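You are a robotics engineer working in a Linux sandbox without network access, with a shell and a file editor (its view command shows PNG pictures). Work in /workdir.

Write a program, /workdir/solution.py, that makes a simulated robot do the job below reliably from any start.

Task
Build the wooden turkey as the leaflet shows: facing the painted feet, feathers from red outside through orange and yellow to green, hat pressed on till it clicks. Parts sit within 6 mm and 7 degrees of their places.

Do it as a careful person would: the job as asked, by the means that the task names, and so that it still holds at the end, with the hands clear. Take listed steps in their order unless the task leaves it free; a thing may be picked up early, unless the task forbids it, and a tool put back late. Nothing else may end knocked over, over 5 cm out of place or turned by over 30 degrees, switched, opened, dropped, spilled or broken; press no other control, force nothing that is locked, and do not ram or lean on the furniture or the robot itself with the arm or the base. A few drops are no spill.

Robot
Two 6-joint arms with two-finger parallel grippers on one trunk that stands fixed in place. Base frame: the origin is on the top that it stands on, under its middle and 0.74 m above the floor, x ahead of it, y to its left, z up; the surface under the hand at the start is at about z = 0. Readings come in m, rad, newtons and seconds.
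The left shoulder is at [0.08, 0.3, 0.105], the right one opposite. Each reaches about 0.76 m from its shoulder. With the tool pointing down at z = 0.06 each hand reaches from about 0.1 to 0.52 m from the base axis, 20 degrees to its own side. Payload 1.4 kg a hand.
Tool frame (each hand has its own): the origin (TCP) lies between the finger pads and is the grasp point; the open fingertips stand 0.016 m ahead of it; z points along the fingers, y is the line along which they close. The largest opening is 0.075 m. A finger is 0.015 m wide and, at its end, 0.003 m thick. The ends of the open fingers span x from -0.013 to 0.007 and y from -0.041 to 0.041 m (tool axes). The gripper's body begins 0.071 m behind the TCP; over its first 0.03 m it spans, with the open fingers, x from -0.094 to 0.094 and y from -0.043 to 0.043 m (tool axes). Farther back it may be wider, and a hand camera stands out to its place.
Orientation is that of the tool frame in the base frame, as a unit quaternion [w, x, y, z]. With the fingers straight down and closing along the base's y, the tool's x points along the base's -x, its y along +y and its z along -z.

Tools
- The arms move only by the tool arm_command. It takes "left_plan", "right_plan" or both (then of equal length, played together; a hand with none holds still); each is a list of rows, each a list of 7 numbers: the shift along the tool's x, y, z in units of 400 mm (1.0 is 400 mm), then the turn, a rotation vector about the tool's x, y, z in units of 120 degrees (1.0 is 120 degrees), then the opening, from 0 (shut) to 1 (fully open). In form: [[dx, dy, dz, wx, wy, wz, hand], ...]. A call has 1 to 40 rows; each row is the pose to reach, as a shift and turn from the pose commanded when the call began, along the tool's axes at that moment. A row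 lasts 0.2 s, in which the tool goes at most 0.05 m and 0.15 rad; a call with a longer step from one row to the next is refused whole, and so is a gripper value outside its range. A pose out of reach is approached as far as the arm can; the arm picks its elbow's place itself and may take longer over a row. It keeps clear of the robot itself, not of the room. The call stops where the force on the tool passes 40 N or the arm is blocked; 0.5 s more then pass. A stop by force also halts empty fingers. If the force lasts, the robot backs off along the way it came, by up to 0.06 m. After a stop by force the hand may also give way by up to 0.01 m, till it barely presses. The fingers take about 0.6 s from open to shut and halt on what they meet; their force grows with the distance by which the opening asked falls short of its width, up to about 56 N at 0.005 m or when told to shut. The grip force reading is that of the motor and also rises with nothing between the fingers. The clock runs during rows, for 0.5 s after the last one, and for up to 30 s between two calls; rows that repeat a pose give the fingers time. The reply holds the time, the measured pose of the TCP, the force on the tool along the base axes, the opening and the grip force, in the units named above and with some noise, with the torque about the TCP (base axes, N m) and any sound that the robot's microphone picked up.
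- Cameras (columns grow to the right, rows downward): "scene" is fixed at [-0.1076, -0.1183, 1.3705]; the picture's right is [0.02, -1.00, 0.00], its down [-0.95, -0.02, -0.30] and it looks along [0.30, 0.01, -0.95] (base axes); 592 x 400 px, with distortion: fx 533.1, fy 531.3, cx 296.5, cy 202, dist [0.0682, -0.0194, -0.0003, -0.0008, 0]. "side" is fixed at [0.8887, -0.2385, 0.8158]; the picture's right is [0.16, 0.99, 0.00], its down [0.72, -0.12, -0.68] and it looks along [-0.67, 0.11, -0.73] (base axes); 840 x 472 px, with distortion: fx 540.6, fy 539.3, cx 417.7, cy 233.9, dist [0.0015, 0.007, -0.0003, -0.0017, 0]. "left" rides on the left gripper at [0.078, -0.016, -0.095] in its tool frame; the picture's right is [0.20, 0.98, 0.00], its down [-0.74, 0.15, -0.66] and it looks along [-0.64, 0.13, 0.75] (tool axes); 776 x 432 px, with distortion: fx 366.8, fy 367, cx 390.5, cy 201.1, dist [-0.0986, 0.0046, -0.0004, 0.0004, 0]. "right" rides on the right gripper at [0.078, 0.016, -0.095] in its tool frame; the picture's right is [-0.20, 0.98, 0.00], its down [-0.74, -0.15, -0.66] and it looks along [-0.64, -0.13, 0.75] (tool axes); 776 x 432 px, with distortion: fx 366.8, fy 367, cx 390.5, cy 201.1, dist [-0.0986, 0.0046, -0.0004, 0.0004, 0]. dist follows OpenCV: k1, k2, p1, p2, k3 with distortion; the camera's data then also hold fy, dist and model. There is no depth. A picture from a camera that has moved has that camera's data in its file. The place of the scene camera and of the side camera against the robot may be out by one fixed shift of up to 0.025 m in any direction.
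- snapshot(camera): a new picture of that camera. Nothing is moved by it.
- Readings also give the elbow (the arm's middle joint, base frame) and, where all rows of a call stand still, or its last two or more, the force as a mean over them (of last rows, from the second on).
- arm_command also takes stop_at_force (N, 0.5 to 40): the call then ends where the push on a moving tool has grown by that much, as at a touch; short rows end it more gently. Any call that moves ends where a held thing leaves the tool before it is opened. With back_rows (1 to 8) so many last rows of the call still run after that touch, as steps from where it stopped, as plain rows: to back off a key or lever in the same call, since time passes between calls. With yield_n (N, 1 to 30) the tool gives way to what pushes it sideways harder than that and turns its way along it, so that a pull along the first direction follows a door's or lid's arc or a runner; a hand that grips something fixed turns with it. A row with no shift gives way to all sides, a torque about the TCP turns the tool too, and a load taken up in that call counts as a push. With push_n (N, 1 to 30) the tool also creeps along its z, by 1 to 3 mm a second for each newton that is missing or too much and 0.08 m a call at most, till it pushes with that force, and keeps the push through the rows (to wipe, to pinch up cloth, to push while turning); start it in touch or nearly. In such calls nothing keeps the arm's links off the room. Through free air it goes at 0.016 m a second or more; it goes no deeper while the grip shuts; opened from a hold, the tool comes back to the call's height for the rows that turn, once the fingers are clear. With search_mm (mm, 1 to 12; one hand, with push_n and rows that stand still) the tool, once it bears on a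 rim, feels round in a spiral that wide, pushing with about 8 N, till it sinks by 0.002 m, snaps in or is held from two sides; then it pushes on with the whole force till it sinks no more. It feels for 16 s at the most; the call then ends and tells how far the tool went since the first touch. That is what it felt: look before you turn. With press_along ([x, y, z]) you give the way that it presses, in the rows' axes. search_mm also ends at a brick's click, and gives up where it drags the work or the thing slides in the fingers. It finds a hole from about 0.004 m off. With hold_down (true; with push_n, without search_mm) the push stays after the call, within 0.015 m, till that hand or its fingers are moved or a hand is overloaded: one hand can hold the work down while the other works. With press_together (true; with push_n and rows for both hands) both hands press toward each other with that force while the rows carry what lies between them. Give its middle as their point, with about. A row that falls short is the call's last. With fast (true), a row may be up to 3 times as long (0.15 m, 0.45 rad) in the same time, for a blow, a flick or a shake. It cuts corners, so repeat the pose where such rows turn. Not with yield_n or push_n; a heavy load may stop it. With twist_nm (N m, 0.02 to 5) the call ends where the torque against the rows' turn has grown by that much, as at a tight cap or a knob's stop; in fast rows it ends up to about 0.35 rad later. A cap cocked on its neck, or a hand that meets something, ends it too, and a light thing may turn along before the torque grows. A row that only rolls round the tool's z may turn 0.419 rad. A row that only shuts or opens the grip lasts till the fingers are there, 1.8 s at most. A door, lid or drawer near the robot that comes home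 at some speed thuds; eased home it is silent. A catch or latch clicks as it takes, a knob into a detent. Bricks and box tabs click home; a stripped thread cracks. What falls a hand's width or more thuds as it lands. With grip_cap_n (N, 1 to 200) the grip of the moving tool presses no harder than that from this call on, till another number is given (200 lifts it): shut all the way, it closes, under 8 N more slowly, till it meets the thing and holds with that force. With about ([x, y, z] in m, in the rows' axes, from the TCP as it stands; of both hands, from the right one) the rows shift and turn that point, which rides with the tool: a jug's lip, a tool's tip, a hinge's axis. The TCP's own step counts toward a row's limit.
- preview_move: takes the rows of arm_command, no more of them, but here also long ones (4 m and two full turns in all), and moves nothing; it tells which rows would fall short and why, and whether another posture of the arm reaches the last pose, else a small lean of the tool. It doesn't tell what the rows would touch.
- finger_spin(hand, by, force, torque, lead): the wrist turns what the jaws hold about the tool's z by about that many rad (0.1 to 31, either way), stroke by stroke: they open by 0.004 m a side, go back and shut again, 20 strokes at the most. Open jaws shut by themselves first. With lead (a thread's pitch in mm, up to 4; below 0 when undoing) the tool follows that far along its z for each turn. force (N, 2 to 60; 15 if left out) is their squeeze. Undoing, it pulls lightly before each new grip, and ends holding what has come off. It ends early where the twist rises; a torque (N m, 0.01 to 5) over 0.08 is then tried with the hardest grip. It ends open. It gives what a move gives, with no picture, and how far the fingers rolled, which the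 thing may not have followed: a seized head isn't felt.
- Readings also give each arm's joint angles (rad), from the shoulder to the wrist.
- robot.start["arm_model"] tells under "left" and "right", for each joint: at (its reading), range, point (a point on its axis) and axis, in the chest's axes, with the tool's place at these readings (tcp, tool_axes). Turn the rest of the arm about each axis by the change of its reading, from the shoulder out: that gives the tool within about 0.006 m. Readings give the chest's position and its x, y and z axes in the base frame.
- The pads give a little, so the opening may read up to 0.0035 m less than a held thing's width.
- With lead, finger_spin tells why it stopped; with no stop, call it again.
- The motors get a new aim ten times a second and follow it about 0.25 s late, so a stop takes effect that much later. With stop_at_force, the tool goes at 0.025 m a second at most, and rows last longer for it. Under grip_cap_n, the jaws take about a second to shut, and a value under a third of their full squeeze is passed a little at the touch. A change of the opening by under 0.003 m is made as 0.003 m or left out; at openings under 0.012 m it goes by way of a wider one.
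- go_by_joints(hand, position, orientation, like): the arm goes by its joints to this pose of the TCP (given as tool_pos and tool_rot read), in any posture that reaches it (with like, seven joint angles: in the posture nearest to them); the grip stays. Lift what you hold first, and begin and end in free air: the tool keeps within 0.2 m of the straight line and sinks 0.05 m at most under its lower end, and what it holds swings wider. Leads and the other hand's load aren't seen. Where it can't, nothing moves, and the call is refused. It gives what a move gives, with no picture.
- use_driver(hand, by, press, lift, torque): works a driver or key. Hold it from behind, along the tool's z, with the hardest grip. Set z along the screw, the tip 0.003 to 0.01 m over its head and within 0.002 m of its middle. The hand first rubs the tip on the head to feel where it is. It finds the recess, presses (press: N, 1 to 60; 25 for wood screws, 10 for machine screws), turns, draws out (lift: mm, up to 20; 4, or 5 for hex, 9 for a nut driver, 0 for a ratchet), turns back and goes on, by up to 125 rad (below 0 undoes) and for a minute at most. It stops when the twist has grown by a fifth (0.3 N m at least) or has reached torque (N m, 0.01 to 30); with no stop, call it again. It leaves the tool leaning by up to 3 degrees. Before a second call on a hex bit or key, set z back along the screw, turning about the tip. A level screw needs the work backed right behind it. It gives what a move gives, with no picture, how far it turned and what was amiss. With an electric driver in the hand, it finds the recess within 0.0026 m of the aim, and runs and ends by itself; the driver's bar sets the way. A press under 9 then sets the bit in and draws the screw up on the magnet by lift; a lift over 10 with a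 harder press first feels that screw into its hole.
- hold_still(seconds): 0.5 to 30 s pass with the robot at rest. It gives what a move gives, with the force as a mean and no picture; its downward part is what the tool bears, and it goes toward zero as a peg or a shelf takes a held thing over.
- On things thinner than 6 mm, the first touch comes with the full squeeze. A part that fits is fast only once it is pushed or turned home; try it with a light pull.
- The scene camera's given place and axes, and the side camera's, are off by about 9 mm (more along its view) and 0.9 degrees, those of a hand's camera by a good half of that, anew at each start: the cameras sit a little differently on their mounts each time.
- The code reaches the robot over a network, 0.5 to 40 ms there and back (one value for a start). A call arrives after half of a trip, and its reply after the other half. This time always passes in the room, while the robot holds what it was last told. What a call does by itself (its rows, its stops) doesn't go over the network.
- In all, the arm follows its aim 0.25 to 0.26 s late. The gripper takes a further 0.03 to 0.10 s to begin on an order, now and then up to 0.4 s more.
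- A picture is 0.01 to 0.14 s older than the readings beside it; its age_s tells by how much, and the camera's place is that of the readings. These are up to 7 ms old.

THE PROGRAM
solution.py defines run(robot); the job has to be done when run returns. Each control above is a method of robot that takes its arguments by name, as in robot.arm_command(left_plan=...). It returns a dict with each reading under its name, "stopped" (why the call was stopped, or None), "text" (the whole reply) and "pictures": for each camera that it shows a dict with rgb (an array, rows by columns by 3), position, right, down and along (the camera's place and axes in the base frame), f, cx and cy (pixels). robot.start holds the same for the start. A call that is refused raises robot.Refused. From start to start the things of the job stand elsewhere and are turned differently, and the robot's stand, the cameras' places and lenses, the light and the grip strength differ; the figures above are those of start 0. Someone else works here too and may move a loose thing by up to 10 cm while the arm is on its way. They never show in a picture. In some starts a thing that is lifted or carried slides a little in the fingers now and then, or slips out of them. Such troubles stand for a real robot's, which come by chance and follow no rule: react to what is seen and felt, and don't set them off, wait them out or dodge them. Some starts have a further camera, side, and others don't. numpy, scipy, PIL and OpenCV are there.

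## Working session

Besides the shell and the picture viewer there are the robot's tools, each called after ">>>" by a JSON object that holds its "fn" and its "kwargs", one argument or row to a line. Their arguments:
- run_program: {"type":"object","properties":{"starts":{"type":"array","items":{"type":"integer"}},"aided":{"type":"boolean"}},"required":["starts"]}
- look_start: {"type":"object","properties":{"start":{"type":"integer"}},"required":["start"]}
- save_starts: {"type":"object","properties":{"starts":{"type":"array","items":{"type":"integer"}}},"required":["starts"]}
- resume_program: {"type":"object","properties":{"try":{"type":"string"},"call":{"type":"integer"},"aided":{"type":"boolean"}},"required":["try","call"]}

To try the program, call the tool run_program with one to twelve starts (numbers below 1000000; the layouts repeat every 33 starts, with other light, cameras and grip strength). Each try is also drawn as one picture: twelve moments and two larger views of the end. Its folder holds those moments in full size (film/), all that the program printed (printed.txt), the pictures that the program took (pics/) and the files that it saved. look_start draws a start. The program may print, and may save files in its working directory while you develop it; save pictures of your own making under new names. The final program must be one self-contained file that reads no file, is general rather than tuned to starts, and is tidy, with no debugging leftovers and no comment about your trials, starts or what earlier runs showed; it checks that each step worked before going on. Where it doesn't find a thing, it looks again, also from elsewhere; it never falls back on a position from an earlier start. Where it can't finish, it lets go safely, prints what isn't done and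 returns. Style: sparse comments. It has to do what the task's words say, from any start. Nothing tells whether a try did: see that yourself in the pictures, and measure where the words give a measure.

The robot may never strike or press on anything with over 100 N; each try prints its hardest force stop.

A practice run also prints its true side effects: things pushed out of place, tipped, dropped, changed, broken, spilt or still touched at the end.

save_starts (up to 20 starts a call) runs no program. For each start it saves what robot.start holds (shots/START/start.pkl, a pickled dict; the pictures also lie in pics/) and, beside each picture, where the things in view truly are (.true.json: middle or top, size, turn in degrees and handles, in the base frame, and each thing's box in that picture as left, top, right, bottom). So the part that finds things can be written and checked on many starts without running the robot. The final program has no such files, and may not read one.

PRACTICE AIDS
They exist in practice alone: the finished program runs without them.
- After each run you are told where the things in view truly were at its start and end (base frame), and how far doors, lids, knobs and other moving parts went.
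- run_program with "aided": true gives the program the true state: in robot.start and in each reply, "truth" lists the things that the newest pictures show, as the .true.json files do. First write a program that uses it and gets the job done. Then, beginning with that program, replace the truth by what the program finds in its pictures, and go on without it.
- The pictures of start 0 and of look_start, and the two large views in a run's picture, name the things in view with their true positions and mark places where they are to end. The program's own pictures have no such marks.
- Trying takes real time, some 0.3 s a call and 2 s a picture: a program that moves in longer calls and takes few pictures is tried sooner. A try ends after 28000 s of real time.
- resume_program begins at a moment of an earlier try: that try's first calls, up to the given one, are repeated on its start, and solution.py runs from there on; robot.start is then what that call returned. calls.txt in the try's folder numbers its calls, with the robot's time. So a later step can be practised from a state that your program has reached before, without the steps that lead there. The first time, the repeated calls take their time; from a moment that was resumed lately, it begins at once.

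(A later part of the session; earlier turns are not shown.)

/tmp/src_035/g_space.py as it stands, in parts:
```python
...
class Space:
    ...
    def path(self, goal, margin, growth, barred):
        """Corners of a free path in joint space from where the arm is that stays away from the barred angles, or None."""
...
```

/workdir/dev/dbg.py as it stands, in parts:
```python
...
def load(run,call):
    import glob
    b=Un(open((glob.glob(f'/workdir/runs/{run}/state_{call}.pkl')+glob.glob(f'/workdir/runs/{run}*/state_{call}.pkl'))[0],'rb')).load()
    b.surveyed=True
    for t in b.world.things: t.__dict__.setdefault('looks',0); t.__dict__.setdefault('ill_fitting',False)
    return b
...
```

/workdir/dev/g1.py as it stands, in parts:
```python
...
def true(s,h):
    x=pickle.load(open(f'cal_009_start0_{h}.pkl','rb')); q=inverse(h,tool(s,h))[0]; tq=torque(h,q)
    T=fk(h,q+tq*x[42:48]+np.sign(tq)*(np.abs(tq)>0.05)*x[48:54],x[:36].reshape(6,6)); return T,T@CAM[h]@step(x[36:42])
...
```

```bash
cd /workdir; cat src/c_kit.py; cat dev/dbg.py; cat dev/dv.py
```

```text
from b_shapes import *

# ---------------------------------------------------------------- the robot's shapes

def finger_pieces(side):
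    """One finger from its tip to its root, with its gripping face in the plane y = 0."""
    stations = [(15.4, 5.8, -7.3, 2.6, 2.6, 0.3), (-3, 6.8, -21.5, 5.0, 4.5, 0.4), (-14, 7.3, -31, 6.7, 6, 0.6),
                (-43, 7.7, -62, 18.5, 14, 2.5), (-55, 7.5, -95, 24.3, 20, 4), (-67, 7.5, -97, 24.5, 20, 4.5)]
    rings = [[(p, side * t, z), (p, side * c, z), (p - 2 * c - 0.5, 0, z), (m, 0, z), (m, side * u, z)]
             for z, p, m, t, u, c in stations]
    return rings[0] + rings[1] + rings[2], rings[2] + rings[3], rings[3] + rings[4] + rings[5]


@functools.cache
def both_fingers(width):
    shape = Shape()
    for side in SIDES:
        for points in finger_pieces(side):
            shape.add(np.array(points) + Y * side * width * 500)
    shape.done()
    shape.rank[(shape.points[:, 2] < -0.0645) | (shape.points[:, 0] < -0.04)] = 1e9
    return shape


SIDES = (-1, 1)
FINGERS = {side: [lump(points, spacing=s) for points, s in zip(finger_pieces(side), (4, 7, 11))] for side in SIDES}
PALM = lump(box((-95, 6), (-48, 48), (-91, -67)), drum((31, -91), (31, -195), count=10, x=-44), spacing=13)
CAMERA = {hand: lump(box((-14, 14), (-14, 14), (-20, 10)) + CAMERA_AT[hand] * 1000,
                     box((-20, -14), (-9, 9), (-132, -108)) + (box((-6, 6), (-7, 7), (-18, -4)) + CAMERA_AT[hand] * 1000).tolist(),
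                     spacing=10) for hand in HANDS}
LINK_SHAPES = {1: lump(box((-32, 32), (-42, 42), (20, 296)), spacing=28, paint="grey"),
               2: lump(box((-92, -28), (-36, 36), (0, 275)), box((-80, 30), (-42, 42), (-32, 30)), spacing=25, paint="grey"),
               3: lump(box((-98, 32), (-42, 42), (-30, 106)), spacing=18)}
FOOT_SHAPE = lump(box((-40, 52), (-45, 45), (-105, 32)), box((-40, 40), (-102, 102), (-105, -85)))
POLE = lump(drum((55, 0), (55, 90), count=12), box((-30, 30), (-28, 28), (0, 100)) + box((-130, -70), (-28, 28), [720]))


def hand_shapes(hand, tool, width):
    """The gripper's shapes with their poses, the two fingertips first."""
    fingers = {side: tool @ pose([0, side * width / 2, 0]) for side in SIDES}
    return [(FINGERS[side][i], fingers[side]) for i in range(3) for side in SIDES] + [(PALM, tool), (CAMERA[hand], tool)]


def arm_shapes(hand, frames, width):
    return hand_shapes(hand, frames[..., 6, :, :], width) + [(s, frames[..., i, :, :]) for i, s in LINK_SHAPES.items()]


# ---------------------------------------------------------------- the kit (mm; a part's origin is the root of its tenon)

HALF_TURN = turn(Z, math.pi)
TAIL_SLOT, BODY_SLOT = at(0, 45, 26), at(0, -15, 26)
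NECK_SOCKET, HAT_SEAT = at(0, 0, 92), at(0, 0, 70.4)
WING_SOCKETS = [at(0, 0, 42, 55) @ at(0, 0, 50), at(0, 0, 42, -55) @ at(0, 0, 50) @ HALF_TURN]
FAN_SOCKETS = {k: at(0, 0, 35, 16 * k) @ at(0, 0, 65) for k in range(-3, 4)}
FEATHERS = ("red", "orange", "yellow", "green")
EYE_WHITES = np.concatenate([np.array(arc(3.3, 57, 0, 315, 8)) + [x, 0] for x in (-7.5, 7.5)])
CHEEKS = np.array(mirrored([(4, 66), (11, 65), (16, 56), (15, 49), (11, 44)]))


def stand_shape():
    s = Shape().add(box((-100, 100), (-80, 80), (0, 26)), "stand")
    s.mark(TAIL_SLOT, oblong(81.2, 17.1), -1).mark(BODY_SLOT, oblong(41.1, 25), -1)
    for x in (-20.8, 20.8):
        for a, b in (((0, -38), (0, -48)), ((0, -56), (0, -73)), ((4.1, -55.5), (13.6, -68.2)), ((-4.1, -55.5), (-13.6, -68.2))):
            s.mark(at(x, 0, 26), stroke(a, b, 2), 1)
    return s.done()


def rack_shape():
    return Shape().add(box((-115, 115), (-100, 100), (0, 26)), "pine").mark(at(0, 0, 26), oblong(41.3, 25.3), -1).done()


def tail_shape():
    s = Shape().add(plate([(64.9, 0), (-64.9, 0)] + arc(64.9, 35, -90, 90, 41), 23.9), "pine").add(tenon(80, 16, 14), "pine")
    for socket in FAN_SOCKETS.values():
        s.mark(socket, oblong(10.1, 7), -1)
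    return s.done(7)


def body_shape():
    foot = math.degrees(math.acos(-42 / 49.9))
    s = Shape().add(plate(arc(49.9, 42, -foot, foot, 61), 35.8), "body").add(tenon(40, 24, 14), "body")
    for socket in WING_SOCKETS + [NECK_SOCKET]:
        s.mark(socket, oblong(10.1, 7), -1)
    return s.done(7)


def head_shape():
    top = math.degrees(math.acos(18.4 / 21))
    s = Shape().add(plate(arc(21, 52, top, 360 - top, 31), 15.8), "head").add(plate(mirrored([(7.9, 0), (10.6, 35)]), 15.8), "head")
    s.add(tenon(9, 6, 20.4), "head").add(drum((4, 70.4), (4, 79.5), count=16), "head", seen=False)
    s.add(box((-5, 5), [-7.9], (42, 52)) + [(0, -18, 47)], "yellow", seen=False)
    s.add(box((-3, 3), (-7.9, -9.5), (24, 42)), "red", seen=False)
    for x in (-7.5, 7.5):
        s.mark(face(-7.9), np.array(arc(4.7, 57, 0, 330, 12)) + [x, 0], 1, 2.5)
    return s.done(4)


def wing_shape():
    outline = [(-5.2, 0), (-9.7, 4.7), (-12.8, 8.6), (-11.9, 22.8), (0, 31.8), (20.2, 32.4), (45.8, 24.1), (61.3, 12.4),
               (51.1, 4.8), (30.1, 0)]
    s = Shape().add(plate(outline, 6), "wing").add(tenon(9, 6, 20.7), "wing")
    for y in (-3, 3):
        for low, high, tip in ((22.9, 25.8, (50, 15.9)), (14.8, 17.7, (55.5, 12.3)), (6.9, 9.7, (60, 8.7))):
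            s.mark(face(y), [(3.9, low), (3.9, high), tip], -1, 2)
    return s.done(4)


def hat_shape():
    rings = (14.6, 3), (13.8, 11.3), (12, 29.7)
    s = Shape().add(drum((22, 0), (22, 3))).add(drum(*rings[:2]), "yellow").add(drum(*rings[1:]))
    for ring, other in itertools.permutations(np.array(drum(ring)) / 1000 for ring in rings[:2]):
        for a, b, inward in zip(ring, np.roll(ring, -1, 0), other - ring):
            normal = unit((a + b) * [1, 1, 0])
            s.edge(a, b, normal, normal, inward, inward, MARK, PAINTS.index("yellow"), 1)
    return s.done(4)


def feather_shape(paint):
    vane = mirrored([(3.7, 0), (13, 56), (16.3, 82), (16.3, 96.4), (13.2, 110.5), (7.2, 121), (0, 126)])
    s = Shape().add(plate(vane, 5.9), paint).add(tenon(9, 5.9, 16), paint)
    for y in (-2.95, 2.95):
        s.mark(face(y), stroke((0, 15.8), (0, 86.7), 1.9), 1).mark(face(y), mirrored([(0, 86.7), (5, 99.4), (0, 115)]), 1, 4)
    return s.done(5)


def leaflet_shape():
    s = Shape().add([(x, y + d, z) for x in (-210, 210) for y, z in ((-88, 1), (40, 265)) for d in (0, 1.5)], "paper")
    return s.add(box((-190, 190), (-80, 97), [0]) + box((-190, 190), (40, 44), [245]), "grey", seen=False).done()


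class Grasp:
    """A pose of the tool on a part, with the part's width there and a cost for how poorly it holds."""

    def __init__(self, T, width, cost, shallow=False):
        self.pose, self.width, self.cost, self.shallow = T, width, cost, shallow


def pinches(closing, width, spots, angles, both=False, short=0, shallow=False):
    """Grasps that close along an axis of the part and come in at these angles about it. spots: x, z and a cost."""
    straight = np.cross(closing, -Y if closing[1] == 0 else X)
    straight = straight * (-1 if straight[2] > 0 else 1)
    return [Grasp(frame([x / 1000, 0, z / 1000], rot(closing * a) @ straight, closing * way) @ pose(-Z * short / 1000),
                  width / 1000, cost, shallow)
            for x, z, cost in spots for a in np.radians(angles) for way in ((1, -1) if both else (1,))]


def flat_pinches(closing, width, spots, thickness, both=False):
    """Grasps across a plate that lies on a top, with the fingertips nearly down to its far face."""
    return [g for a in around(45) for g in pinches(
        closing, width, [(x, z, cost + abs(a) / 60) for x, z, cost in spots], [a - 90, a + 90], both,
        15.4 - (thickness / 2 - 1.9 - 6.6 * abs(math.sin(rad(a)))) / math.cos(rad(a)), thickness < 10)]


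def rim_pinches(width, radius, height, depths, angles):
    return [g for a in angles for depth, cost in depths for g in pinches(
        Y, width, [((radius - depth) * math.sin(rad(a)), height + (radius - depth) * math.cos(rad(a)), cost)], [a])]


def around(limit, size=15):
    return np.arange(-limit, limit + 1, size)


def lying(shape, R):
    """The shape's pose on a level top when it is turned by R, its middle over the origin."""
    middle = R @ shape.middle
    return pose([-middle[0], -middle[1], -(shape.corners @ R.T)[:, 2].min()], R)


class Kind:
    """What is known beforehand of one sort of thing. Its tenon is so long and goes so deep into its socket."""

    def __init__(self, shape, tenon=0, depth=0, mass=0.01, grasps=(), turns=1, tilts=(0,), wobble=0.3):
        self.shape, self.tenon, self.depth, self.mass, self.wobble = shape, tenon / 1000, depth / 1000, mass, wobble
        self.paint = shape.solids[0].paint
        self.turns = [turn(Z, 2 * math.pi * k / turns) for k in range(turns)]
        self.rests = [lying(shape, rot(X * rad(t)) if np.isscalar(t) else rot(np.radians(t))) for t in tilts]
        self.grasps = [g for g in grasps if self.fits(g)]

    def fits(self, grasp):
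        shapes = hand_shapes("left", grasp.pose, grasp.width + 0.002)[:7]
        return min(self.shape.distance(apply(T, s.probes)).min() - (0.004 if s is PALM else 0) for s, T in shapes) > 0

    def home(self, mouth):
        return mouth @ pose(Z * (self.tenon - self.depth))


TAIL_GRASPS = rim_pinches(24, 65, 35, [(58, 0.2), (42, 0), (26, 0.05), (10, 0.3)], around(90))
BODY_GRASPS = (rim_pinches(36, 50, 42, [(56, 0.2), (40, 0), (24, 0.05), (10, 0.3)], around(105))
               + pinches(X, 40, [(0, -8.5, 1.0)], [-135, -120, -105, -90, 90, 105, 120, 135]))
WING_GRASPS = (pinches(Y, 6, [(-3, 19, 0.1), (4, 21, 0), (18, 20, 0.2), (33, 17, 0.5), (48, 14, 0.7)], around(165), both=True)
               + pinches(Z, 32.4, [(15, 16.2, 0.6)], [-120, -90, -60, 60, 90, 120], both=True)
               + flat_pinches(Z, 32.4, [(15, 16.2, 0.8)], 6, both=True) + flat_pinches(X, 9, [(0, -12, 1.0)], 6, both=True))
HEAD_GRASPS = (pinches(Y, 16, [(0, 69, 0.4), (13, 54, 0.4), (-13, 54, 0.4), (0, 10, 0.3)], around(135), both=True)
               + pinches(X, 19.5, [(0, 14, 0.2)], around(135), both=True)
               + flat_pinches(X, 19.5, [(0, 14, 0.3)], 15.8, both=True)
               + [g for a in around(40, 20) for closing in [rot(Y * rad(a)) @ X] for g in
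                  pinches(closing, 42, [(0, 52, 0.1 + abs(a) / 200)], around(135), both=True)
                  + flat_pinches(closing, 42, [(0, 52, 0.2 + abs(a) / 200)], 17.8, both=True)])
HAT_GRASPS = ([g for a in around(105, 7.5) for g in pinches(Y, 27.5, [(0, 25 - max(abs(a) - 45, 0) / 15, 0)], [a])]
              + pinches(Y, 44, [(0, 1.5, 0.8)], 180 + around(45), short=9))
FEATHER_GRASPS = (pinches(Y, 6, [(0, 114, 0.3), (0, 98, 0.15), (0, 82, 0.05), (0, 66, 0), (0, 42, 0.15), (0, 20, 0.3)], around(135))
                  + pinches(X, 32.6, [(0, 89, 0.3)], around(135)) + pinches(X, 32.6, [(0, 94, 0.5)], around(135), short=6)
                  + pinches(X, 28.8, [(0, 58, 0.5)], around(135)) + pinches(X, 22.5, [(0, 42, 0.5)], around(135))
                  + flat_pinches(X, 32.6, [(0, 89, 0.8)], 5.9) + flat_pinches(X, 9, [(0, -8, 1.2)], 5.9))

HEAD_TILTS = (-90, 77.5) + tuple((x, way * y, 0) for x, y in ((74.6, 37.1), (49, 63), (0, 76.5)) for way in SIDES)

KINDS = {
    "stand": Kind(stand_shape()),
    "rack": Kind(rack_shape(), turns=2),
    "quiver": Kind(Shape().add(box((-105, 105), (-65, 65), (0, 22)), "pine").done(), turns=2),
    "leaflet": Kind(leaflet_shape()),
    "tail": Kind(tail_shape(), 14, 14, 0.17, TAIL_GRASPS, 2, (0, 90)),
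    "body": Kind(body_shape(), 14, 14, 0.17, BODY_GRASPS, 2, (0, 90), 1.0),
    "wing": Kind(wing_shape(), 20.7, 19.2, 0.01, WING_GRASPS, 1, (90, -90), 1.0),
    "head": Kind(head_shape(), 20.4, 19.1, 0.02, HEAD_GRASPS, 1, HEAD_TILTS, 6.0),
    "hat": Kind(hat_shape(), 9, 8.6, 0.01, HAT_GRASPS, 24, (0, 180, 110.5)),
    **{paint: Kind(feather_shape(paint), 16, 19.3, 0.01, FEATHER_GRASPS, 2, (90,), 1.5) for paint in FEATHERS}}

# Where a part stands in another thing; that thing's symmetry gives the rest.
SOCKETS = {
    "rack": [("tail", at(-40, 75, 26)), ("wing", at(30, -75, 26)), ("wing", at(-30, -75, 26) @ HALF_TURN),
             ("body", at(0, 0, 26)), ("head", at(85, 75, 26)), ("head", at(85, 75, 26) @ HALF_TURN)],
    "quiver": [("feather", at(x, y, 21)) for y, xs in ((-45, (-54, 0, 54)), (45, (-81, -27, 27, 81))) for x in xs],
    "stand": [("tail", TAIL_SLOT), ("body", BODY_SLOT)],
    "body": [("wing", KINDS["wing"].home(WING_SOCKETS[0])), ("head", KINDS["head"].home(NECK_SOCKET))],
    "head": [("hat", KINDS["hat"].home(HAT_SEAT))],
    "tail": [("feather", KINDS["red"].home(FAN_SOCKETS[k])) for k in range(4)]}
"""dev-only wrappers: logging, overlays, recording"""
import sys; sys.path.insert(0,'/workdir/src'); sys.path.insert(0,'/workdir/dev')
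from k_job import *
import k_job,pickle,time,os,traceback,functools
from dv import overlay,compare,tname
np.set_printoptions(precision=1,suppress=True,linewidth=250)
LOG=open('log.txt','a')
def log(*a): print(*a,file=LOG,flush=True)
class Rob:
    def __init__(s,robot,n=0): s.r=robot; s.start=robot.start; s.Refused=robot.Refused; s.n=n; s.rec=[]; s.t0=time.time(); s.spent=0; s.truth=robot.start.get('truth')
    def __getattr__(s,name):
        f=getattr(s.r,name)
        def call(**kw):
            t=time.time(); s.n+=1
            try: out=f(**kw)
            except s.Refused as e: log('  REFUSED',s.n,name,str(e)[:400]); s.rec.append((s.n,name,kw,e.args)); raise
            s.spent+=time.time()-t
            if name=='preview_move':
                if 'every row' not in out['text']: log('  PREVIEW',out['text'][:300])
            elif name!='snapshot':
                extra=[l for l in out['text'].split('\n') if not l.startswith(('left_','right_','chest','t:','left joints allow','right joints allow'))]
                if out['stopped'] or extra: log('  REPLY',s.n,out['stopped'],'|',' / '.join(extra)[:400])
            rec=dict(out)
            if name=='snapshot': rec['pictures']={c:dict(p,rgb=cv2.imencode('.png',p['rgb'])[1]) for c,p in out['pictures'].items()}
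            else: rec.pop('pictures',None)
            s.rec.append((s.n,name,kw,rec))
            if name=='snapshot' and out.get('truth'): s.truth=out['truth']
            return out
        return call
class Dbg(Builder):
    pics=True
    def look(s,camera,*a,**k):
        s.world.last={}
        old={t:(t.parent,t.local,t.found) for t in s.world.things}
        v=super().look(camera,*a,**k); n=s.robot.n
        for t,(p,T,f) in old.items():
            if f and p is t.parent and not isinstance(p,Thing) and t.name!='leaflet' and s.surveyed and strayed(T,t.local,t,4 if p else 6,6 if t.name!='hat' else 900): log(f'  SHIFT {n} {t.name} {"in hand" if p else "on table"}',(apply(t.local,t.shape.middle)-apply(T,t.shape.middle))*1000,f'{math.degrees(gap(T,t.local)[1]):.0f}deg')
        log(f'  look {n} {camera}',' '.join(f"{t.name}{'+' if r else '-' if r is False else '?'}{s.world.last[t]}" for t,r in s.seen.items() if s.world.last.get(t) and (not r or isinstance(t.parent,Arm) or s.world.last[t].count('(')>1 and int(s.world.last[t][1:].split('/')[0])<62)),f'[{sum(bool(r) for r in s.seen.values())} seen]')
        if s.pics: cv2.imwrite(f'v{n:04d}_{camera}.jpg',overlay(s.world,v,1.5),[1,80])
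        return v
    def carry_out(s,step):
        log(f'=== step {s.steps.index(step)} {step.name} call {s.robot.n} t={s.reply["t"]} real {time.time()-s.robot.t0:.0f}'); s.save(f'{s.robot.n}')
        try: return super().carry_out(step)
        except (Mishap,s.robot.Refused) as e: log('!!! MISHAP call',s.robot.n,e); raise
    def recover(s,trouble=None):
        log(f' > recover call {s.robot.n}',[(t.name,t.misses,t.found) for t in s.world.things if t.misses or not t.found]); s.save(f'{s.robot.n}r')
        try: return super().recover(trouble)
        except (Mishap,s.robot.Refused) as e: log('!!! MISHAP in recover call',s.robot.n,e); raise
    def save(s,tag):
        r=s.robot; s.robot=None; rep=s.reply; s.reply={k:v for k,v in rep.items() if k!='pictures'}
        pickle.dump(s,open(f'state_{tag}.pkl','wb'),protocol=5) if False else Pk(open(f'state_{tag}.pkl','wb')).dump(s); s.robot=r; s.reply=rep
REG={}
for n,k in KINDS.items():
    REG['k'+n]=k; REG['s'+n]=k.shape
IDS={id(v):k for k,v in REG.items()}
class Pk(pickle.Pickler):
    def persistent_id(s,o): return IDS.get(id(o))
class Un(pickle.Unpickler):
    def persistent_load(s,k): return REG[k]
def hd(h): return f'{h.hand} at {h.grasp.pose[:3,3]*1000} z{(h.grasp.pose[:3,2]*10).round()} w{h.grasp.width*1000:.0f} open{h.opening*1000:.0f} cost{h.cost:.1f}'
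def traced(name,fmt):
    f=getattr(Builder,name,None)
    if f is None: return
    def g(s,*a,**k):
        log(f' > {name} call {s.robot.n}',fmt(s,*a,**k)); return f(s,*a,**k)
    setattr(Dbg,name,g)
traced('pick',lambda s,t,h:f'{t.name} {t.middle()*1000} {hd(h)} {t.tints if t.name in FEATHERS else ""}')
traced('hand_over',lambda s,t,m:f'{t.name} to {hd(m.taker)} site {m.site[:3,3]*1000}')
traced('seat',lambda s,st,t,h:f'{t.name} {hd(h)}')
traced('hunt',lambda s,*a:str([t.name for t in s.world.things if not t.found]))
traced('confirm',lambda s,ts,*a:str([t.name for t in ts]))
traced('press',lambda s,h,l,f:f'{f} F {s.reply.get(h+"_wrist_force")}')
for n in ('set_down','measure_in_hand','nudge','let_go','helper_view','finish','overview'): traced(n,lambda s,*a,**k:'')
def tip_offset(s,step,thing):
    o=Builder.tip_offset(s,step,thing); arm=thing.parent
    R=(inv(step.pose())@thing.pose())[:3,:3]; R=min((R@t[:3,:3] for t in thing.kind.turns),key=lambda r:-np.trace(r))
    log(f'    tip call {s.robot.n}',o*1000,'rot',np.degrees(rotvec(R)),'sd',np.sqrt(np.diag(s.tip_doubt(step,thing)))*1000,'F',s.reply.get(getattr(arm,'hand','left')+'_wrist_force'))
    return o
Dbg.tip_offset=tip_offset
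def shortfall(s,hand,goal,axis):
    o=Builder.shortfall(s,hand,goal,axis); log(f'    shortfall call {s.robot.n} {o*1000:.1f} F',s.reply.get(hand+'_wrist_force')); return o
Dbg.shortfall=shortfall
_fit=World.fit
def fit(s,view,thing):
    f=_fit(s,view,thing)
    if not hasattr(s,'last'): s.last={}
    if f.size>=10: s.last[thing]=s.last.get(thing,'')+f'({f.support*100:.0f}/{f.painted*100:.0f},{f.size:.0f},s{f.stray:.0f},x{f.surprise:.0f})'
    return f
World.fit=fit
_find=Finder.find
def find(s,thing,*a,**k):
    old=thing.middle() if thing.found else None; r=_find(s,thing,*a,**k)
    if r and (old is not None or s.view.name in HANDS or getattr(s.world,'surveyed',0)): log(f'  FOUND {thing.name} in {s.view.name} at',thing.middle()*1000,'z',thing.pose()[:3,2],'in',getattr(thing.parent,'name',None),'was',None if old is None else old*1000)
    return r
Finder.find=find
_cf=World.check_face
def check_face(s,view,head):
    v=head.face_votes; T=head.pose(); _cf(s,view,head)
    if gap(T,head.pose())[1]>1: log('    face FLIPPED')
    elif head.face_votes<v: log('    face vote AGAINST',head.face_votes)
World.check_face=check_face
_so=World.sort_feathers
def sort_feathers(s):
    n=[t.name for t in s.things]; _so(s)
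    if n!=[t.name for t in s.things]: log('  RENAMED',[(a,t.name,t.found,t.tints) for a,t in zip(n,s.things) if a!=t.name])
World.sort_feathers=sort_feathers
def report(b,truth):
    out,W=compare(b.world,truth)
    log('missing',[t.name for t in b.world.things if not t.found],' '.join(f'{t.name}{e[0]}{e[1]:.1f},{e[2]:.1f}' for t,e in out.items() if np.abs(e[0]).max()>2.5 or abs(e[1])>3 or abs(e[2])>3))
def dump(b): pickle.dump(dict(start=b.robot.start,rec=b.robot.rec),open('rec.pkl','wb'))
def load(run,call):
    import glob
    b=Un(open((glob.glob(f'/workdir/runs/{run}/state_{call}.pkl')+glob.glob(f'/workdir/runs/{run}*/state_{call}.pkl'))[0],'rb')).load()
    b.surveyed=True
    for t in b.world.things: t.__dict__.setdefault('looks',0); t.__dict__.setdefault('ill_fitting',False)
    return b
def resume(robot,run,call):
    b=load(run,call); b.robot=Rob(robot,int(str(call).rstrip('r')))
    if run<'033': b.lead={h:np.array([-FRICTION,FRICTION]) for h in HANDS}
    return b
_sf=World.see_fingers
def see_fingers(s,view,arm):
    before=inv(s.cameras[view.name].pose())@arm.pose(); f=_sf(s,view,arm)
    if f.size: log(f'    fingers {arm.hand} in {view.name} ({f.support*100:.0f}/{f.painted*100:.0f},{f.size:.0f},s{f.stray:.0f},x{f.surprise:.0f}) moved',unstep(inv(before)@inv(s.cameras[view.name].pose())@arm.pose())*1000)
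    return f
World.see_fingers=see_fingers
def follow(s,hand,legs,pace,touching=False):
    arm=s.arms[hand]; todo=getattr(s,'drops',None)
    if todo and arm.held and pace>0.012 and s.steps.index(s.open_steps()[0]) in todo:
        todo.remove(s.steps.index(s.open_steps()[0])); Q=np.concatenate(legs); k=max(2,int(len(Q)*np.random.uniform(0,0.9)))
        Builder.follow(s,hand,[Q[:k]],pace); log(f'  DROPPING {arm.held.name} call {s.robot.n} at',arm.held.middle()*1000)
        s.set_fingers(hand,arm.width+0.03); s.send(hand,[s.aim[hand]]*2); s.set_fingers(hand,0)
    return Builder.follow(s,hand,legs,pace,touching)
Dbg.follow=follow
def whole(robot,state=None,limit=None,drop=0):
    b=resume(robot,*state) if state else Dbg(Rob(robot))
    try:
        if not state:
            try: b.survey()
            except (Mishap,robot.Refused) as e: log('!!! MISHAP in survey',e)
            log('survey done; missing',[t.name for t in b.world.things if not t.found]); b.world.surveyed=1
        elif str(state[1]).endswith('r'):
            try: b.recover()
            except Mishap: pass
        if limit: b.steps=b.steps[:limit]
        b.drops={k for k in range(1,13) if np.random.rand()<drop}
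        b.build()
        while drop and b.open_steps() and b.open_steps()[0].name not in('tail','body'):
            st=b.open_steps()[0]; log('!!! MISHAP GIVEN UP',st.name); st.part=functools.partial(getattr,st,'owner'); b.build()
        b.finish()
    except Exception: log(traceback.format_exc())
    for s in b.steps:
        t=s.part()
        if t: log('END',s.name,f'{np.linalg.norm(t.middle()-apply(s.pose(),t.shape.middle))*1000:.1f}mm {math.degrees(min(gap(t.local@u,s.socket)[1] for u in t.kind.turns)):.1f}deg')
        else: log('END',s.name,'NOT DONE')
    for s in b.steps: s.__dict__.pop('part',None)
    b.save(f'{b.robot.n}'); dump(b); log('time',round(time.time()-b.robot.t0),round(b.robot.spent),b.robot.n,b.reply['t'],'click',b.hat_clicked)
def picture(run,call):
    import glob
    rec=pickle.load(open(glob.glob(f'/workdir/runs/{run}*/rec.pkl')[0],'rb'))['rec']
    n,name,kw,out=next(r for r in rec if r[0]==call); c=kw['camera']; p=out['pictures'][c]
    return c,dict(p,rgb=cv2.imdecode(p['rgb'],1))
import sys; sys.path.insert(0,'/workdir/src'); sys.path.insert(0,'/workdir/dev')
from f_find import *
import pickle,time
from mont import mont
np.set_printoptions(precision=1,suppress=True,linewidth=190)
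NAMES={'turkey stand':'stand','tail block':'tail','turkey body':'body','turkey wing':'wing','turkey head':'head','turkey hat':'hat','feather holder':'quiver','parts holder':'rack','turkey leaflet':'leaflet'}
def tname(t): return NAMES.get(t['name'],t['name'].split()[0])
def overlay(world,view,scale=2,robot=False):
    im=cv2.resize(view.rgb[...,::-1].astype(np.uint8),None,fx=scale,fy=scale,interpolation=cv2.INTER_CUBIC)
    for t in world.things:
        if not t.known(): continue
        T=inv(world.cameras[view.name].pose())@t.pose()
        o=Outline(view,t.shape,T,world.scene(view.name,t))
        if not len(o): continue
        o.support(T); good=(np.abs(o.residuals(T)[0])<1.2)&(o.quality>0.2)
        for p,g,v in zip((o.pixels(T)+0.5)*scale-0.5,good,o.vague): cv2.circle(im,tuple(np.rint(p*8).astype(int)),7,((255,255,0) if v else (0,255,0)) if g else (255,0,255),-1,cv2.LINE_AA,3)
    if robot:
        for s,T in world.scene(view.name):
            if any(s is t.shape for t in world.things): continue
            for so in s.solids:
                for a,b,_,_ in so.edges():
                    P=apply(T,np.linspace(a,b,6))
                    if P[:,2].min()>0.03: cv2.polylines(im,[np.rint(view.pixel(P)*scale).astype(np.int32)],False,(0,200,255),1,cv2.LINE_AA)
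    return im
def compare(world,truth):
    """errors of the found things after a rigid plane alignment"""
    pairs=[]
    for t in world.things:
        c=[u for u in truth if tname(u)==t.name]
        if t.found and c:
            u=min(c,key=lambda u:np.linalg.norm(t.middle()-u['centre']))
            if np.linalg.norm(t.middle()-u['centre'])<0.07 or len(c)==len(world.named(t.name)): pairs.append((t,u))
    A=np.array([t.middle()[:2] for t,u in pairs]); B=np.array([u['centre'][:2] for t,u in pairs]); k=np.linalg.norm(A-B-np.median(A-B,0),axis=1)<0.02
    a,b=A[k]-A[k].mean(0),B[k]-B[k].mean(0); th=math.atan2((a[:,0]*b[:,1]-a[:,1]*b[:,0]).sum(),(a*b).sum())
    W=pose([*B[k].mean(0),0],rot(Z*th))@pose([*-A[k].mean(0),0]); out={}
    for t,u in pairs:
        T=W@t.pose(); yaw=math.degrees(math.atan2(T[1,0],T[0,0])); per=360/len(t.kind.turns)
        out[t]=((apply(T,t.shape.middle)-u['centre'])*1000,(yaw-u['yaw']+per/2)%per-per/2 if t.name!='hat' else 0,math.degrees(math.acos(min(1,T[2,2])))-u['tilt'])
    return out,W
```

```bash
cd /workdir; cat src/i_pilot.py; cat src/g_space.py
```

```text
from h_plan import *

# ---------------------------------------------------------------- moving and looking

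FRICTION = np.array([6.5, 3, 3, 12, 12, 10]) / 1000
FRICTION_PER_TORQUE = np.array([0, 2.1, 2.8, 4, 6, 0]) / 1000


class Mishap(Exception):
    """A step did not work and has to be planned anew."""


class NoWay(Mishap):
    """No free path was found; nothing has been touched."""


class Barred(Mishap):
    """The robot would not go through a pose."""

    def __init__(self, hand, T):
        super().__init__(f"the {hand} arm cannot follow the way planned")
        self.angles = inverse(hand, T)[0]


class Pilot:
    """Moves the arms and keeps the world up to date."""

    def __init__(self, robot):
        self.robot, self.world = robot, World(robot.start)
        self.arms, self.reply = self.world.arms, robot.start
        self.aim, self.seen, self.clicked = dict.fromkeys(HANDS), {}, False
        self.grip = {hand: min(1.0, arm.width / OPENING) for hand, arm in self.arms.items()}
        self.lead = {hand: np.array([-FRICTION, FRICTION]) for hand in HANDS}

    def look(self, camera, only=None):
        view = self.world.view_of(camera, self.robot.snapshot(camera=camera)["pictures"][camera])
        self.seen = self.world.observe(view, only)
        return view

    def sees(self, thing, cameras):
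        """True where one of the cameras sees the thing, False where it is missed, None where they cannot tell."""
        results = []
        for camera in cameras:
            self.look(camera)
            results.append(self.seen[thing])
        return any(results) or (False if False in results else None)

    def took(self, reply):
        self.reply = reply
        self.clicked |= bool(re.search(r"heard:.*(snap|click)", reply["text"]))
        self.world.take_readings(reply)

    def know_aim(self, hand):
        """Rows count from the commanded pose, which stops and presses change: set it anew."""
        if self.aim[hand] is None:
            self.aim[hand] = T = forward(hand, self.arms[hand].q)
            self.took(self.robot.go_by_joints(hand=hand, position=T[:3, 3].tolist(),
                                              orientation=np.roll(Rotation.from_matrix(T[:3, :3]).as_quat(), 1).tolist()))

    def send(self, hand, poses):
        """Command these poses, one a row. Raises Mishap where the robot cannot follow them or is stopped."""
        while len(poses):
            count = next((i for i, T in enumerate(poses[:40]) if gap(self.aim[hand], T)[1] > 2.8), 40)
            steps = np.array([unstep(inv(self.aim[hand]) @ T) for T in poses[:count]]) / ([0.4] * 3 + [rad(120)] * 3)
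            rows = {hand + "_plan": [row + [self.grip[hand]] for row in steps.tolist()]}
            short = re.search(r"fall short: row (\d+)", self.robot.preview_move(**rows)["text"])
            if short:
                raise Barred(hand, poses[min(int(short[1]), count) - 1])
            self.took(self.robot.arm_command(**rows))
            self.aim[hand], poses = poses[:count][-1], poses[count:]
            if self.reply["stopped"] or "out of reach" in self.reply["text"]:
                self.aim[hand] = None
                raise Mishap(f"the {hand} arm was stopped: {self.reply['stopped'] or 'out of reach'}")
            for arm in self.arms.values():
                if arm.emptied():
                    raise Mishap(f"the {arm.held.name} has slipped out of the fingers")

    def commands(self, hand, Q):
        """Joint commands for a run of true angles, ahead of them by each joint's friction and the load's pull."""
        arm = self.arms[hand]
        load = arm.held.kind.mass if arm.held else 0
        way, anchor, run, out = np.zeros(6), arm.angles(), np.zeros(6), []
        for q, following, frames in zip(Q, np.vstack([Q[1:], Q[-1:]]), link_frames(hand, Q)):
            change = np.where(np.abs(following - anchor) > 0.0015, following - anchor, 0)
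            run = np.where(change * way < 0, change, run + change)
            way, anchor = np.sign(run), anchor + change
            lead = np.where(way == 0, self.lead[hand].mean(0), self.lead[hand][(way > 0).astype(int), range(6)])
            torque = gravity_torques(frames, load)
            lead += way * FRICTION_PER_TORQUE * np.abs(torque)
            reading = q - arm.bend(torque) - arm.slack_after(way, torque)
            out.append(reading + lead - (torque - gravity_torques(frames)) / STIFFNESS)
        return np.clip(out, Q_LOW + 0.003, Q_HIGH - 0.003), reading, run

    def paced(self, hand, commands, pace):
        """Poses along a run of joint commands, at most pace apart."""
        poses = forward(hand, np.concatenate([np.linspace(a, b, 6)[1:] for a, b in zip(
            [inverse(hand, self.aim[hand])[0], *commands], commands)]))
        out, last = [], self.aim[hand]
        for T, following in zip(poses, poses[1:]):
            distance, angle = gap(last, following)
            if distance > pace or angle > min(0.14, 4.5 * pace):
                out.append(last := T)
        return out + [poses[-1]]

    def follow(self, hand, legs, pace, touching=False):
        """Go along runs of true joint angles, pausing between them. In free air, learn the friction from how far they trail."""
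        self.know_aim(hand)
        arm, begin = self.arms[hand], self.aim[hand]
        commands, expected, run = self.commands(hand, np.concatenate(legs))
        poses = []
        for leg in np.split(commands, np.cumsum([len(leg) for leg in legs])[:-1]):
            poses += self.paced(hand, leg, pace)
            poses.append(poses[-1])
            self.aim[hand] = poses[-1]
        self.aim[hand] = begin
        self.send(hand, poses)
        clean = (run != 0) & (commands[-1] > Q_LOW + 0.004) & (commands[-1] < Q_HIGH - 0.004)
        if touching:
            return
        if gap(arm.pose(), arm.frames(legs[-1][-1])[6])[0] > 0.026:
            self.retrace(hand, [begin] + poses)
            raise Mishap(f"the {hand} arm is held up")
        for j in np.flatnonzero(clean) if pace < 0.008 else ():
            self.lead[hand][int(run[j] > 0), j] += 0.3 * np.clip(expected[j] - arm.q[j], -0.012, 0.012)

    def retrace(self, hand, poses):
        """Go back along these commanded poses till the hand is well short of where it met something."""
        reached = forward(hand, self.arms[hand].q)
        distances = np.array([gap(T, reached)[0] for T in poses])
        before = np.flatnonzero(distances[:distances.argmin()] > 0.05)
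        self.send(hand, poses[before[-1] if len(before) else 0:][::-1])
        for thing in self.world.known():
            thing.misses += np.linalg.norm(thing.middle() - reached[:3, 3]) < 0.25 and not isinstance(thing.parent, Arm)

    def travel(self, hand, goal):
        """Go to true joint angles through free space."""
        barred = []
        for margin, growth in ((0.022, 0.12), (0.022, 0.06), (0.016, 0.06), (0.016, 0.03), (0.012, 0.015), (0.009, 0.005)):
            corners = Space(self.world, hand).path(goal, margin, growth, barred)
            try:
                if corners:
                    return self.follow(hand, [between(a, b, 0.008) for a, b in zip(corners, corners[1:])], 1.7 * margin)
            except Barred as refusal:
                barred.append(refusal.angles + self.arms[hand].errors[:6])
        raise NoWay(f"no free way for the {hand} arm")

    def visit(self, hand, goal):
        """Travel to a goal if there is one and a way to it."""
        try:
            if goal is not None:
                self.travel(hand, goal)
        except NoWay:
            return False
        return goal is not None

    def angles_for(self, hand, T, allowance=0.04):
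        q, room = self.arms[hand].solve(T)
        if np.min(room) < -allowance:
            raise Mishap(f"a pose is out of the {hand} arm's reach")
        return q

    def slide(self, hand, *goals, pace=0.01, touching=False, roughly=False):
        """Go through true poses in straight lines; roughly: as nearly as the joints allow."""
        poses = [self.arms[hand].pose()]
        for goal in goals:
            start = poses[-1]
            distance, angle = gap(start, goal)
            poses += [blend(start, goal, s) for s in np.linspace(0, 1, int(max(distance, 0.2 * angle) / 0.002) + 2)[1:]]
        self.follow(hand, [self.angles_for(hand, np.array(poses), 0.12 if roughly else 0.04)], pace, touching)

    def press(self, hand, line, force):
        """Push down the z axis of line, with each joint commanded ahead by just its share, so that nothing is levered aside."""
        arm = self.arms[hand]
        torques = joint_loads(arm.frames(), line[:3, 3], -force * line[:3, 2])
        goal = np.clip(arm.q + torques / STIFFNESS + self.lead[hand].mean(0), Q_LOW + 0.003, Q_HIGH - 0.003)
        self.know_aim(hand)
        poses = self.paced(hand, np.linspace(inverse(hand, self.aim[hand])[0], goal, 6)[1:], 0.006)
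        self.send(hand, poses + poses[-1:] * 2)

    def relax(self, hand):
        """Stop pressing on whatever the hand touches."""
        self.aim[hand] = None
        self.know_aim(hand)

    def set_fingers(self, hand, width):
        self.know_aim(hand)
        grip = float(np.clip(width / OPENING, 0, 1))
        if abs(grip - self.grip[hand]) > 0.01:
            self.grip[hand] = grip
            self.send(hand, [self.aim[hand]] * 3)

    def park(self, hand, posture=PARKED):
        if sweep(self.arms[hand].angles() - posture) > 0.05:
            self.travel(hand, posture)

    def make_way(self, hand, *poses):
        """Put the other arm out of the way of this one, as it stands and as it will stand at these poses."""
        space = Space(self.world, hand)
        apart = space.from_rests(np.array([space.arm.angles()] + [space.arm.solve(T)[0] for T in poses]), 0.07).min(1)
        self.park(space.other.hand, space.rests[np.argmax(apart - 0.01 * sweep(space.rests - space.other.angles()))])

    def viewpoint(self, hand, target, near, far, merit=None):
        """True joint angles from which the hand's camera sees a point, best by merit(sight lines), or None."""
        world, arm, rng, count = self.world, self.arms[hand], self.world.rng, 4000
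        sight = unit(rng.normal(size=(count, 3)))
        sight[:, 2] = -np.abs(sight[:, 2])
        distance = rng.uniform(near, far, count)
        ray = unit(np.column_stack([rng.uniform(-0.35, 0.35, count), rng.uniform(-0.3, -0.12, count), np.ones(count)]))
        axes = []
        for z, y in ((sight, rng.normal(size=(count, 3))), (ray, Y)):
            x = unit(np.cross(y, z))
            axes.append(np.stack([x, np.cross(z, x), z], -1))
        C = np.tile(np.eye(4), (count, 1, 1))
        C[:, :3, :3], C[:, :3, 3] = axes[0] @ np.swapaxes(axes[1], 1, 2), target - sight * distance[:, None]
        Q, room = arm.solve(C @ inv(world.cameras[hand].local))
        cost = distance / near + 0.7 * sweep(Q - arm.angles()) - (merit(sight) if merit else -sight[:, 2])
        order = [k for k in np.argsort(cost) if room[k] > 0.1][:120]
        if not order:
            return None
        space = Space(world, hand)
        free = (space.at(Q[order]) > 0.022) & (space.from_other(Q[order], 0.07) > 0.06)
        solids = [(s, T) for s, T in world.scene(hand, C=np.eye(4)) if not any(s is own and np.allclose(T, U) for own, U in arm.shapes())]
        for k in np.array(order)[free]:
            to_camera = inv(C[k])
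            P = apply(to_camera, target + np.vstack([np.eye(3), -np.eye(3)]) * 0.008)
            if (cast(P / P[:, 2:], [(s, to_camera @ T) for s, T in solids])[0] > P[:, 2] - 0.03).all():
                return Q[k]
        return None
from f_find import *

# ---------------------------------------------------------------- free space and paths

SLAB = lump(box((-2000, 2000), (-2000, 2000), (-500, 0)))
SLACKS = (0, 0, 0.001, 0.001, 0.003, 0.003, 0.005, 0.006, 0.008, 0.01, 0.01)
FAR = 0.03
PARKED = np.array([0, -0.75, 1.85, 1.2, 0, 0])
RESTS = np.array([PARKED, [0, -0.35, 1.0, 0.4, 0, 0], [0.7, -0.75, 1.85, 1.2, 0, 0], [1.5, 0.1, 0.9, 0.4, 0, 0]])


def clearance(movers, obstacles, cap=FAR):
    """Least distance, up to cap, for each of n moments. Both lists hold (shape, pose, slack); movers have n poses."""
    out = np.full(len(movers[0][1]), cap)
    to_local = inv(np.array([np.broadcast_to(T, movers[0][1].shape) for _, T, _ in obstacles])
                   if any(T.ndim == 3 for _, T, _ in obstacles) else np.array([T[None] for _, T, _ in obstacles]))
    middles, halves, slacks = (np.array(c)[:, None] for c in zip(*[(s.middle, s.half, k) for s, _, k in obstacles]))
    for shape, T, slack in movers:
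        centre = T[:, :3, :3] @ shape.middle + T[:, :3, 3]
        local = (to_local[..., :3, :3] @ centre[..., None])[..., 0] + to_local[..., :3, 3]
        apart = np.linalg.norm(np.maximum(np.abs(local - middles) - halves, 0), axis=-1) - shape.radius - slack - slacks
        for m in np.flatnonzero((apart < out).any(1)):
            n = np.flatnonzero((apart[m] < out) & (out > -0.004))
            if len(n):
                M = (to_local[m, n] if to_local.shape[1] > 1 else to_local[m]) @ T[n]
                points = shape.probes @ np.swapaxes(M[:, :3, :3], 1, 2) + M[:, None, :3, 3]
                both = slack + slacks[m, 0]
                out[n] = np.minimum(out[n], obstacles[m][0].distance(points, cap + both).min(1) - both)
    return out


def slackened(shapes, extra=0.0):
    return [(s, T, k + extra) for (s, T), k in zip(shapes, SLACKS)]


class Space:
    """Where one arm is free to be. The other arm counts where it stands, unless alone is set."""

    def __init__(self, world, hand, alone=False, ignore=()):
        self.world, self.arm = world, world.arms[hand]
        self.other = other = world.arms[other_hand(hand)]
        self.things = [t for t in world.known() if t is not self.arm.held and t not in ignore and not (alone and t is other.held)]
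        sides = np.concatenate([apply(t.pose(), t.shape.corners)[:, 1] for t in world.known() if t.parent is None] + [[0.345, -0.8]])
        self.edges = sides.min() - 0.1, sides.max() + 0.08
        self.fixed = [(SLAB, np.eye(4), 0), (POLE, np.eye(4), 0.012), (FOOT_SHAPE, other.foot.local, 0.005),
                      (SLAB, frame(self.edges[0] * Y, Y, Z), 0), (SLAB, frame(self.edges[1] * Y, -Y, Z), 0),
                      (SLAB, frame(-0.25 * X, X, Z), 0)]
        if not alone:
            self.fixed += slackened(other.shapes(), 0.002)

    def obstacles(self, without=()):
        return self.fixed + [(t.shape, t.pose(), 0.012 if t.name == "leaflet" else 0) for t in self.things if t not in without]

    def of_arm(self, Q, width, cap=FAR, extra=()):
        """Clearance of the arm at true joint angles Q from the room, and from itself as the robot reckons it."""
        out = clearance(slackened(arm_shapes(self.arm.hand, self.arm.frames(Q), width)), self.obstacles() + list(extra), cap)
        frames = link_frames(self.arm.hand, Q - self.arm.errors[:6])
        shapes = slackened(arm_shapes(self.arm.hand, frames, width))
        own = [(LINK_SHAPES[1], frames[:, 1], -0.004), (FOOT_SHAPE, pose(FOOT[self.arm.hand]), 0.011)]
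        out = np.minimum(out, clearance(shapes[:8] + shapes[10:], own, cap) + 0.003)
        out = np.minimum(out, clearance(shapes[7:8], [(LINK_SHAPES[2], frames[:, 2], -0.015)], cap) + 0.003)
        ahead = (frames[:, 4, :2, 3] - FOOT[self.arm.hand][:2]) * np.column_stack([np.cos(Q[:, 0]), np.sin(Q[:, 0])])
        return np.where(ahead.sum(1) > 0.05, out, -1)

    def of_load(self, Q, shape, local, cap=FAR):
        frames = self.arm.frames(Q)
        own = [(LINK_SHAPES[i], frames[:, i], 0) for i in (1, 2)] + [(FOOT_SHAPE, self.arm.foot.local, 0)]
        load = [(shape, frames[:, 6] @ local, 0)]
        return np.minimum(clearance(load, self.obstacles(), cap), clearance(load, own, cap))

    def at(self, Q, cap=FAR):
        out, held = self.of_arm(Q, self.arm.width, cap), self.arm.held
        return out if held is None else np.minimum(out, self.of_load(Q, held.shape, held.local, cap))

    def from_other(self, Q, cap):
        """Clearance from the other arm's links."""
        return clearance(slackened(self.arm.shapes(Q)), slackened(self.other.shapes())[6:], cap)

    def rests(self):
        """The postures in which the other arm can wait."""
        rests = RESTS * [Q_SIGN[self.arm.hand][0], 1, 1, 1, 1, 1]
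        return rests[(Space(self.world, self.other.hand, alone=True).at(rests) > 0.02) | (rests[:, 0] == 0)]

    def from_rests(self, Q, cap):
        """Clearance from the other arm in each of its waiting postures."""
        shapes = slackened(self.arm.shapes(Q))
        return np.array([clearance(shapes, slackened(self.other.shapes(rest)), cap) for rest in self.rests])

    def path(self, goal, margin, growth, barred):
        """Corners of a free path in joint space from where the arm is that stays away from the barred angles, or None."""
        start, rng = self.arm.angles(), self.world.rng
        ends = np.array([start, goal])
        offsets = self.arm.errors[:6]
        low, high = Q_LOW + np.maximum(offsets, 0) + 0.06, Q_HIGH + np.minimum(offsets, 0) - 0.06
        low[2] = CRANK + 0.5
        rules = [(self.at, margin, growth), (self.from_other, 3 * margin, 1.25 * growth)]
        rules += [(lambda Q, cap, q=q: np.minimum(sweep(Q - q), cap), 0.12, 0.3) for q in barred]
        rules = [(measure, wanted, slope, measure(ends, wanted) - 0.0015) for measure, wanted, slope in rules]

        def reach(a, b):
            """The share of the way from a to b that is free; near the ends, less clearance will do."""
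            Q = between(a, b)
            for part in np.array_split(np.arange(len(Q)), len(Q) // 25 + 1):
                gone = sweep(Q[part, None] - ends)
                blocked = np.any([measure(Q[part], wanted + 0.001) < np.minimum((at_ends + slope * gone).min(1), wanted)
                                  for measure, wanted, slope, at_ends in rules], 0)
                if blocked.any():
                    return max(part[blocked.argmax()] - 2, 0) / len(Q)
            return 1.0

        def shorten(corners):
            out = corners[:1]
            while len(corners) > 1:
                k = next(k for k in range(len(corners) - 1, 0, -1) if k == 1 or reach(corners[0], corners[k]) == 1)
                corners = corners[k:]
                out.append(corners[0])
            return out

        if reach(start, goal) == 1:
            return [start, goal]
        trees = [[[start]], [[goal]]]
        for attempt in range(400):
            grown, met = trees[attempt % 2], trees[1 - attempt % 2]
            aim = self.escape(grown[0][0], attempt // 2, low, high)
            if aim is None:
                mix = rng.uniform(0, 1, 6)
                aim = np.clip(mix * start + (1 - mix) * goal + rng.normal(size=6) * (0.3 + attempt / 250) - 0.3 * np.eye(6)[1], low, high)
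            branch = grown[0] if attempt < 10 else min(grown, key=lambda b: sweep(b[-1] - aim))
            share = reach(branch[-1], aim)
            if share * sweep(aim - branch[-1]) < 0.02:
                continue
            branch = branch + [branch[-1] + share * (aim - branch[-1])]
            grown.append(branch)
            for other in sorted(met, key=lambda b: sweep(b[-1] - branch[-1]))[:2]:
                if reach(branch[-1], other[-1]) == 1:
                    corners = branch + other[::-1]
                    return shorten(corners if attempt % 2 == 0 else corners[::-1])
        return None

    def escape(self, q, attempt, low, high):
        """Likely first moves out of a tight place."""
        if attempt in (0, 3):
            return np.clip(q - np.eye(6)[1] * (0.5 + 0.1 * attempt), low, high)
        if attempt in (1, 2, 4):
            T = self.arm.frames(q)[6]
            out, room = self.arm.solve(shifted(T, 0.08 * {1: Z, 2: -T[:3, 2], 4: unit(FOOT[self.arm.hand] * Y - T[:3, 3] * Y) + Z / 2}[attempt]))
            return np.clip(out, low, high) if room > -0.3 else None
        return None


def sweep(change):
    """About how far parts of the arm move for a change of the joint angles."""
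    return np.linalg.norm(change * [0.5, 0.5, 0.45, 0.3, 0.25, 0.16], axis=-1)


def between(a, b, spacing=0.014):
    return np.linspace(a, b, int(sweep(b - a) / spacing) + 2)
```

```bash
cd /workdir; python3 - <<'E'
import json,glob,os,pickle
import numpy as np
for n in sorted(int(os.path.basename(d)) for d in glob.glob('shots/*')):
    fs=glob.glob(f'shots/{n}/pics/*.true.json')
    got=None; cams=[]
    for f in sorted(fs):
        j=json.load(open(f))
        j=j if isinstance(j,list) else j.get('things',j)
        for t in j:
            if 'leaflet' in t['name']: got=t; cams.append((os.path.basename(f).split('_')[1].split('.')[0],t.get('box')))
    print(n,len(fs),None if got is None else (np.round(got['centre'],3).tolist(),got.get('yaw')),cams)
E
```

```text
0 4 None []
1 4 None []
2 4 None []
3 4 None []
4 4 None []
5 4 ([0.576, -0.16, 0.133], -91.0) [('left', [-43, 127, 105, 364]), ('right', [308, 131, 826, 483]), ('scene', [119, -1, 334, 129]), ('side', [418, 78, 588, 263])]
6 4 None []
8 4 None []
9 4 ([0.582, -0.143, 0.133], -88.0) [('left', [-41, 102, 127, 417]), ('right', [330, 93, 824, 484]), ('scene', [317, 200, 494, 369]), ('side', [162, -1, 426, 253])]
10 4 ([0.674, -0.216, 0.133], -91.0) [('left', [-44, 240, 114, 464]), ('right', [312, 213, 827, 483]), ('scene', [267, 289, 494, 407]), ('side', [461, 100, 724, 305])]
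11 4 None []
12 4 None []
13 4 None []
14 4 None []
15 4 None []
16 4 None []
17 4 None []
18 4 None []
20 4 ([0.604, -0.177, 0.133], -83.0) [('left', [-44, 149, 172, 472]), ('right', [314, 72, 822, 483]), ('scene', [380, 65, 547, 243]), ('side', [345, 361, 646, 473])]
21 4 None []
22 4 None []
23 4 ([0.621, -0.263, 0.133], -90.0) [('left', [-44, 174, 15, 289]), ('right', [191, 176, 782, 476]), ('scene', [232, 49, 395, 149]), ('side', [226, 448, 669, 474])]
24 4 ([0.579, -0.17, 0.133], -82.0) [('left', [-39, 78, 101, 326]), ('right', [313, 66, 822, 483]), ('scene', [249, 270, 456, 406]), ('side', [484, 77, 676, 308])]
25 4 ([0.676, 0.244, 0.133], -90.0) [('left', [-6, 250, 483, 483]), ('right', [708, 205, 828, 356]), ('scene', [202, -2, 368, 89]), ('side', [151, 433, 622, 474])]
27 4 None []
28 4 ([0.614, -0.257, 0.133], -89.0) [('left', [-44, 156, 34, 292]), ('right', [298, 152, 827, 483]), ('scene', [323, -5, 577, 147]), ('side', [292, 390, 626, 474])]
29 4 ([0.615, 0.306, 0.133], -89.0) [('left', [-9, 187, 638, 471]), ('right', [760, 159, 827, 260]), ('scene', [365, 99, 453, 242]), ('side', [457, 167, 606, 313])]
30 4 None []
33 4 None []
34 4 None []
35 4 None []
36 4 None []
37 4 None []
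38 4 ([0.576, -0.16, 0.133], -91.0) [('left', [-43, 134, 125, 416]), ('right', [310, 122, 826, 483]), ('scene', [372, 149, 476, 301]), ('side', [142, 45, 360, 284])]
39 4 None []
40 4 None []
41 4 None []
42 4 ([0.582, -0.143, 0.133], -88.0) [('left', [-42, 119, 138, 430]), ('right', [328, 105, 825, 484]), ('scene', [360, 77, 476, 237]), ('side', [458, 62, 614, 255])]
43 4 ([0.674, -0.216, 0.133], -91.0) [('left', [-44, 238, 104, 454]), ('right', [326, 223, 819, 484]), ('scene', [328, -4, 524, 184]), ('side', [106, 361, 495, 474])]
44 4 None []
45 4 None []
46 4 None []
47 4 None []
48 4 None []
49 4 None []
50 4 None []
51 4 None []
52 4 None []
53 4 ([0.604, -0.177, 0.133], -83.0) [('left', [-45, 195, 130, 466]), ('right', [303, 74, 822, 483]), ('scene', [360, 49, 532, 231]), ('side', [426, 102, 625, 269])]
```

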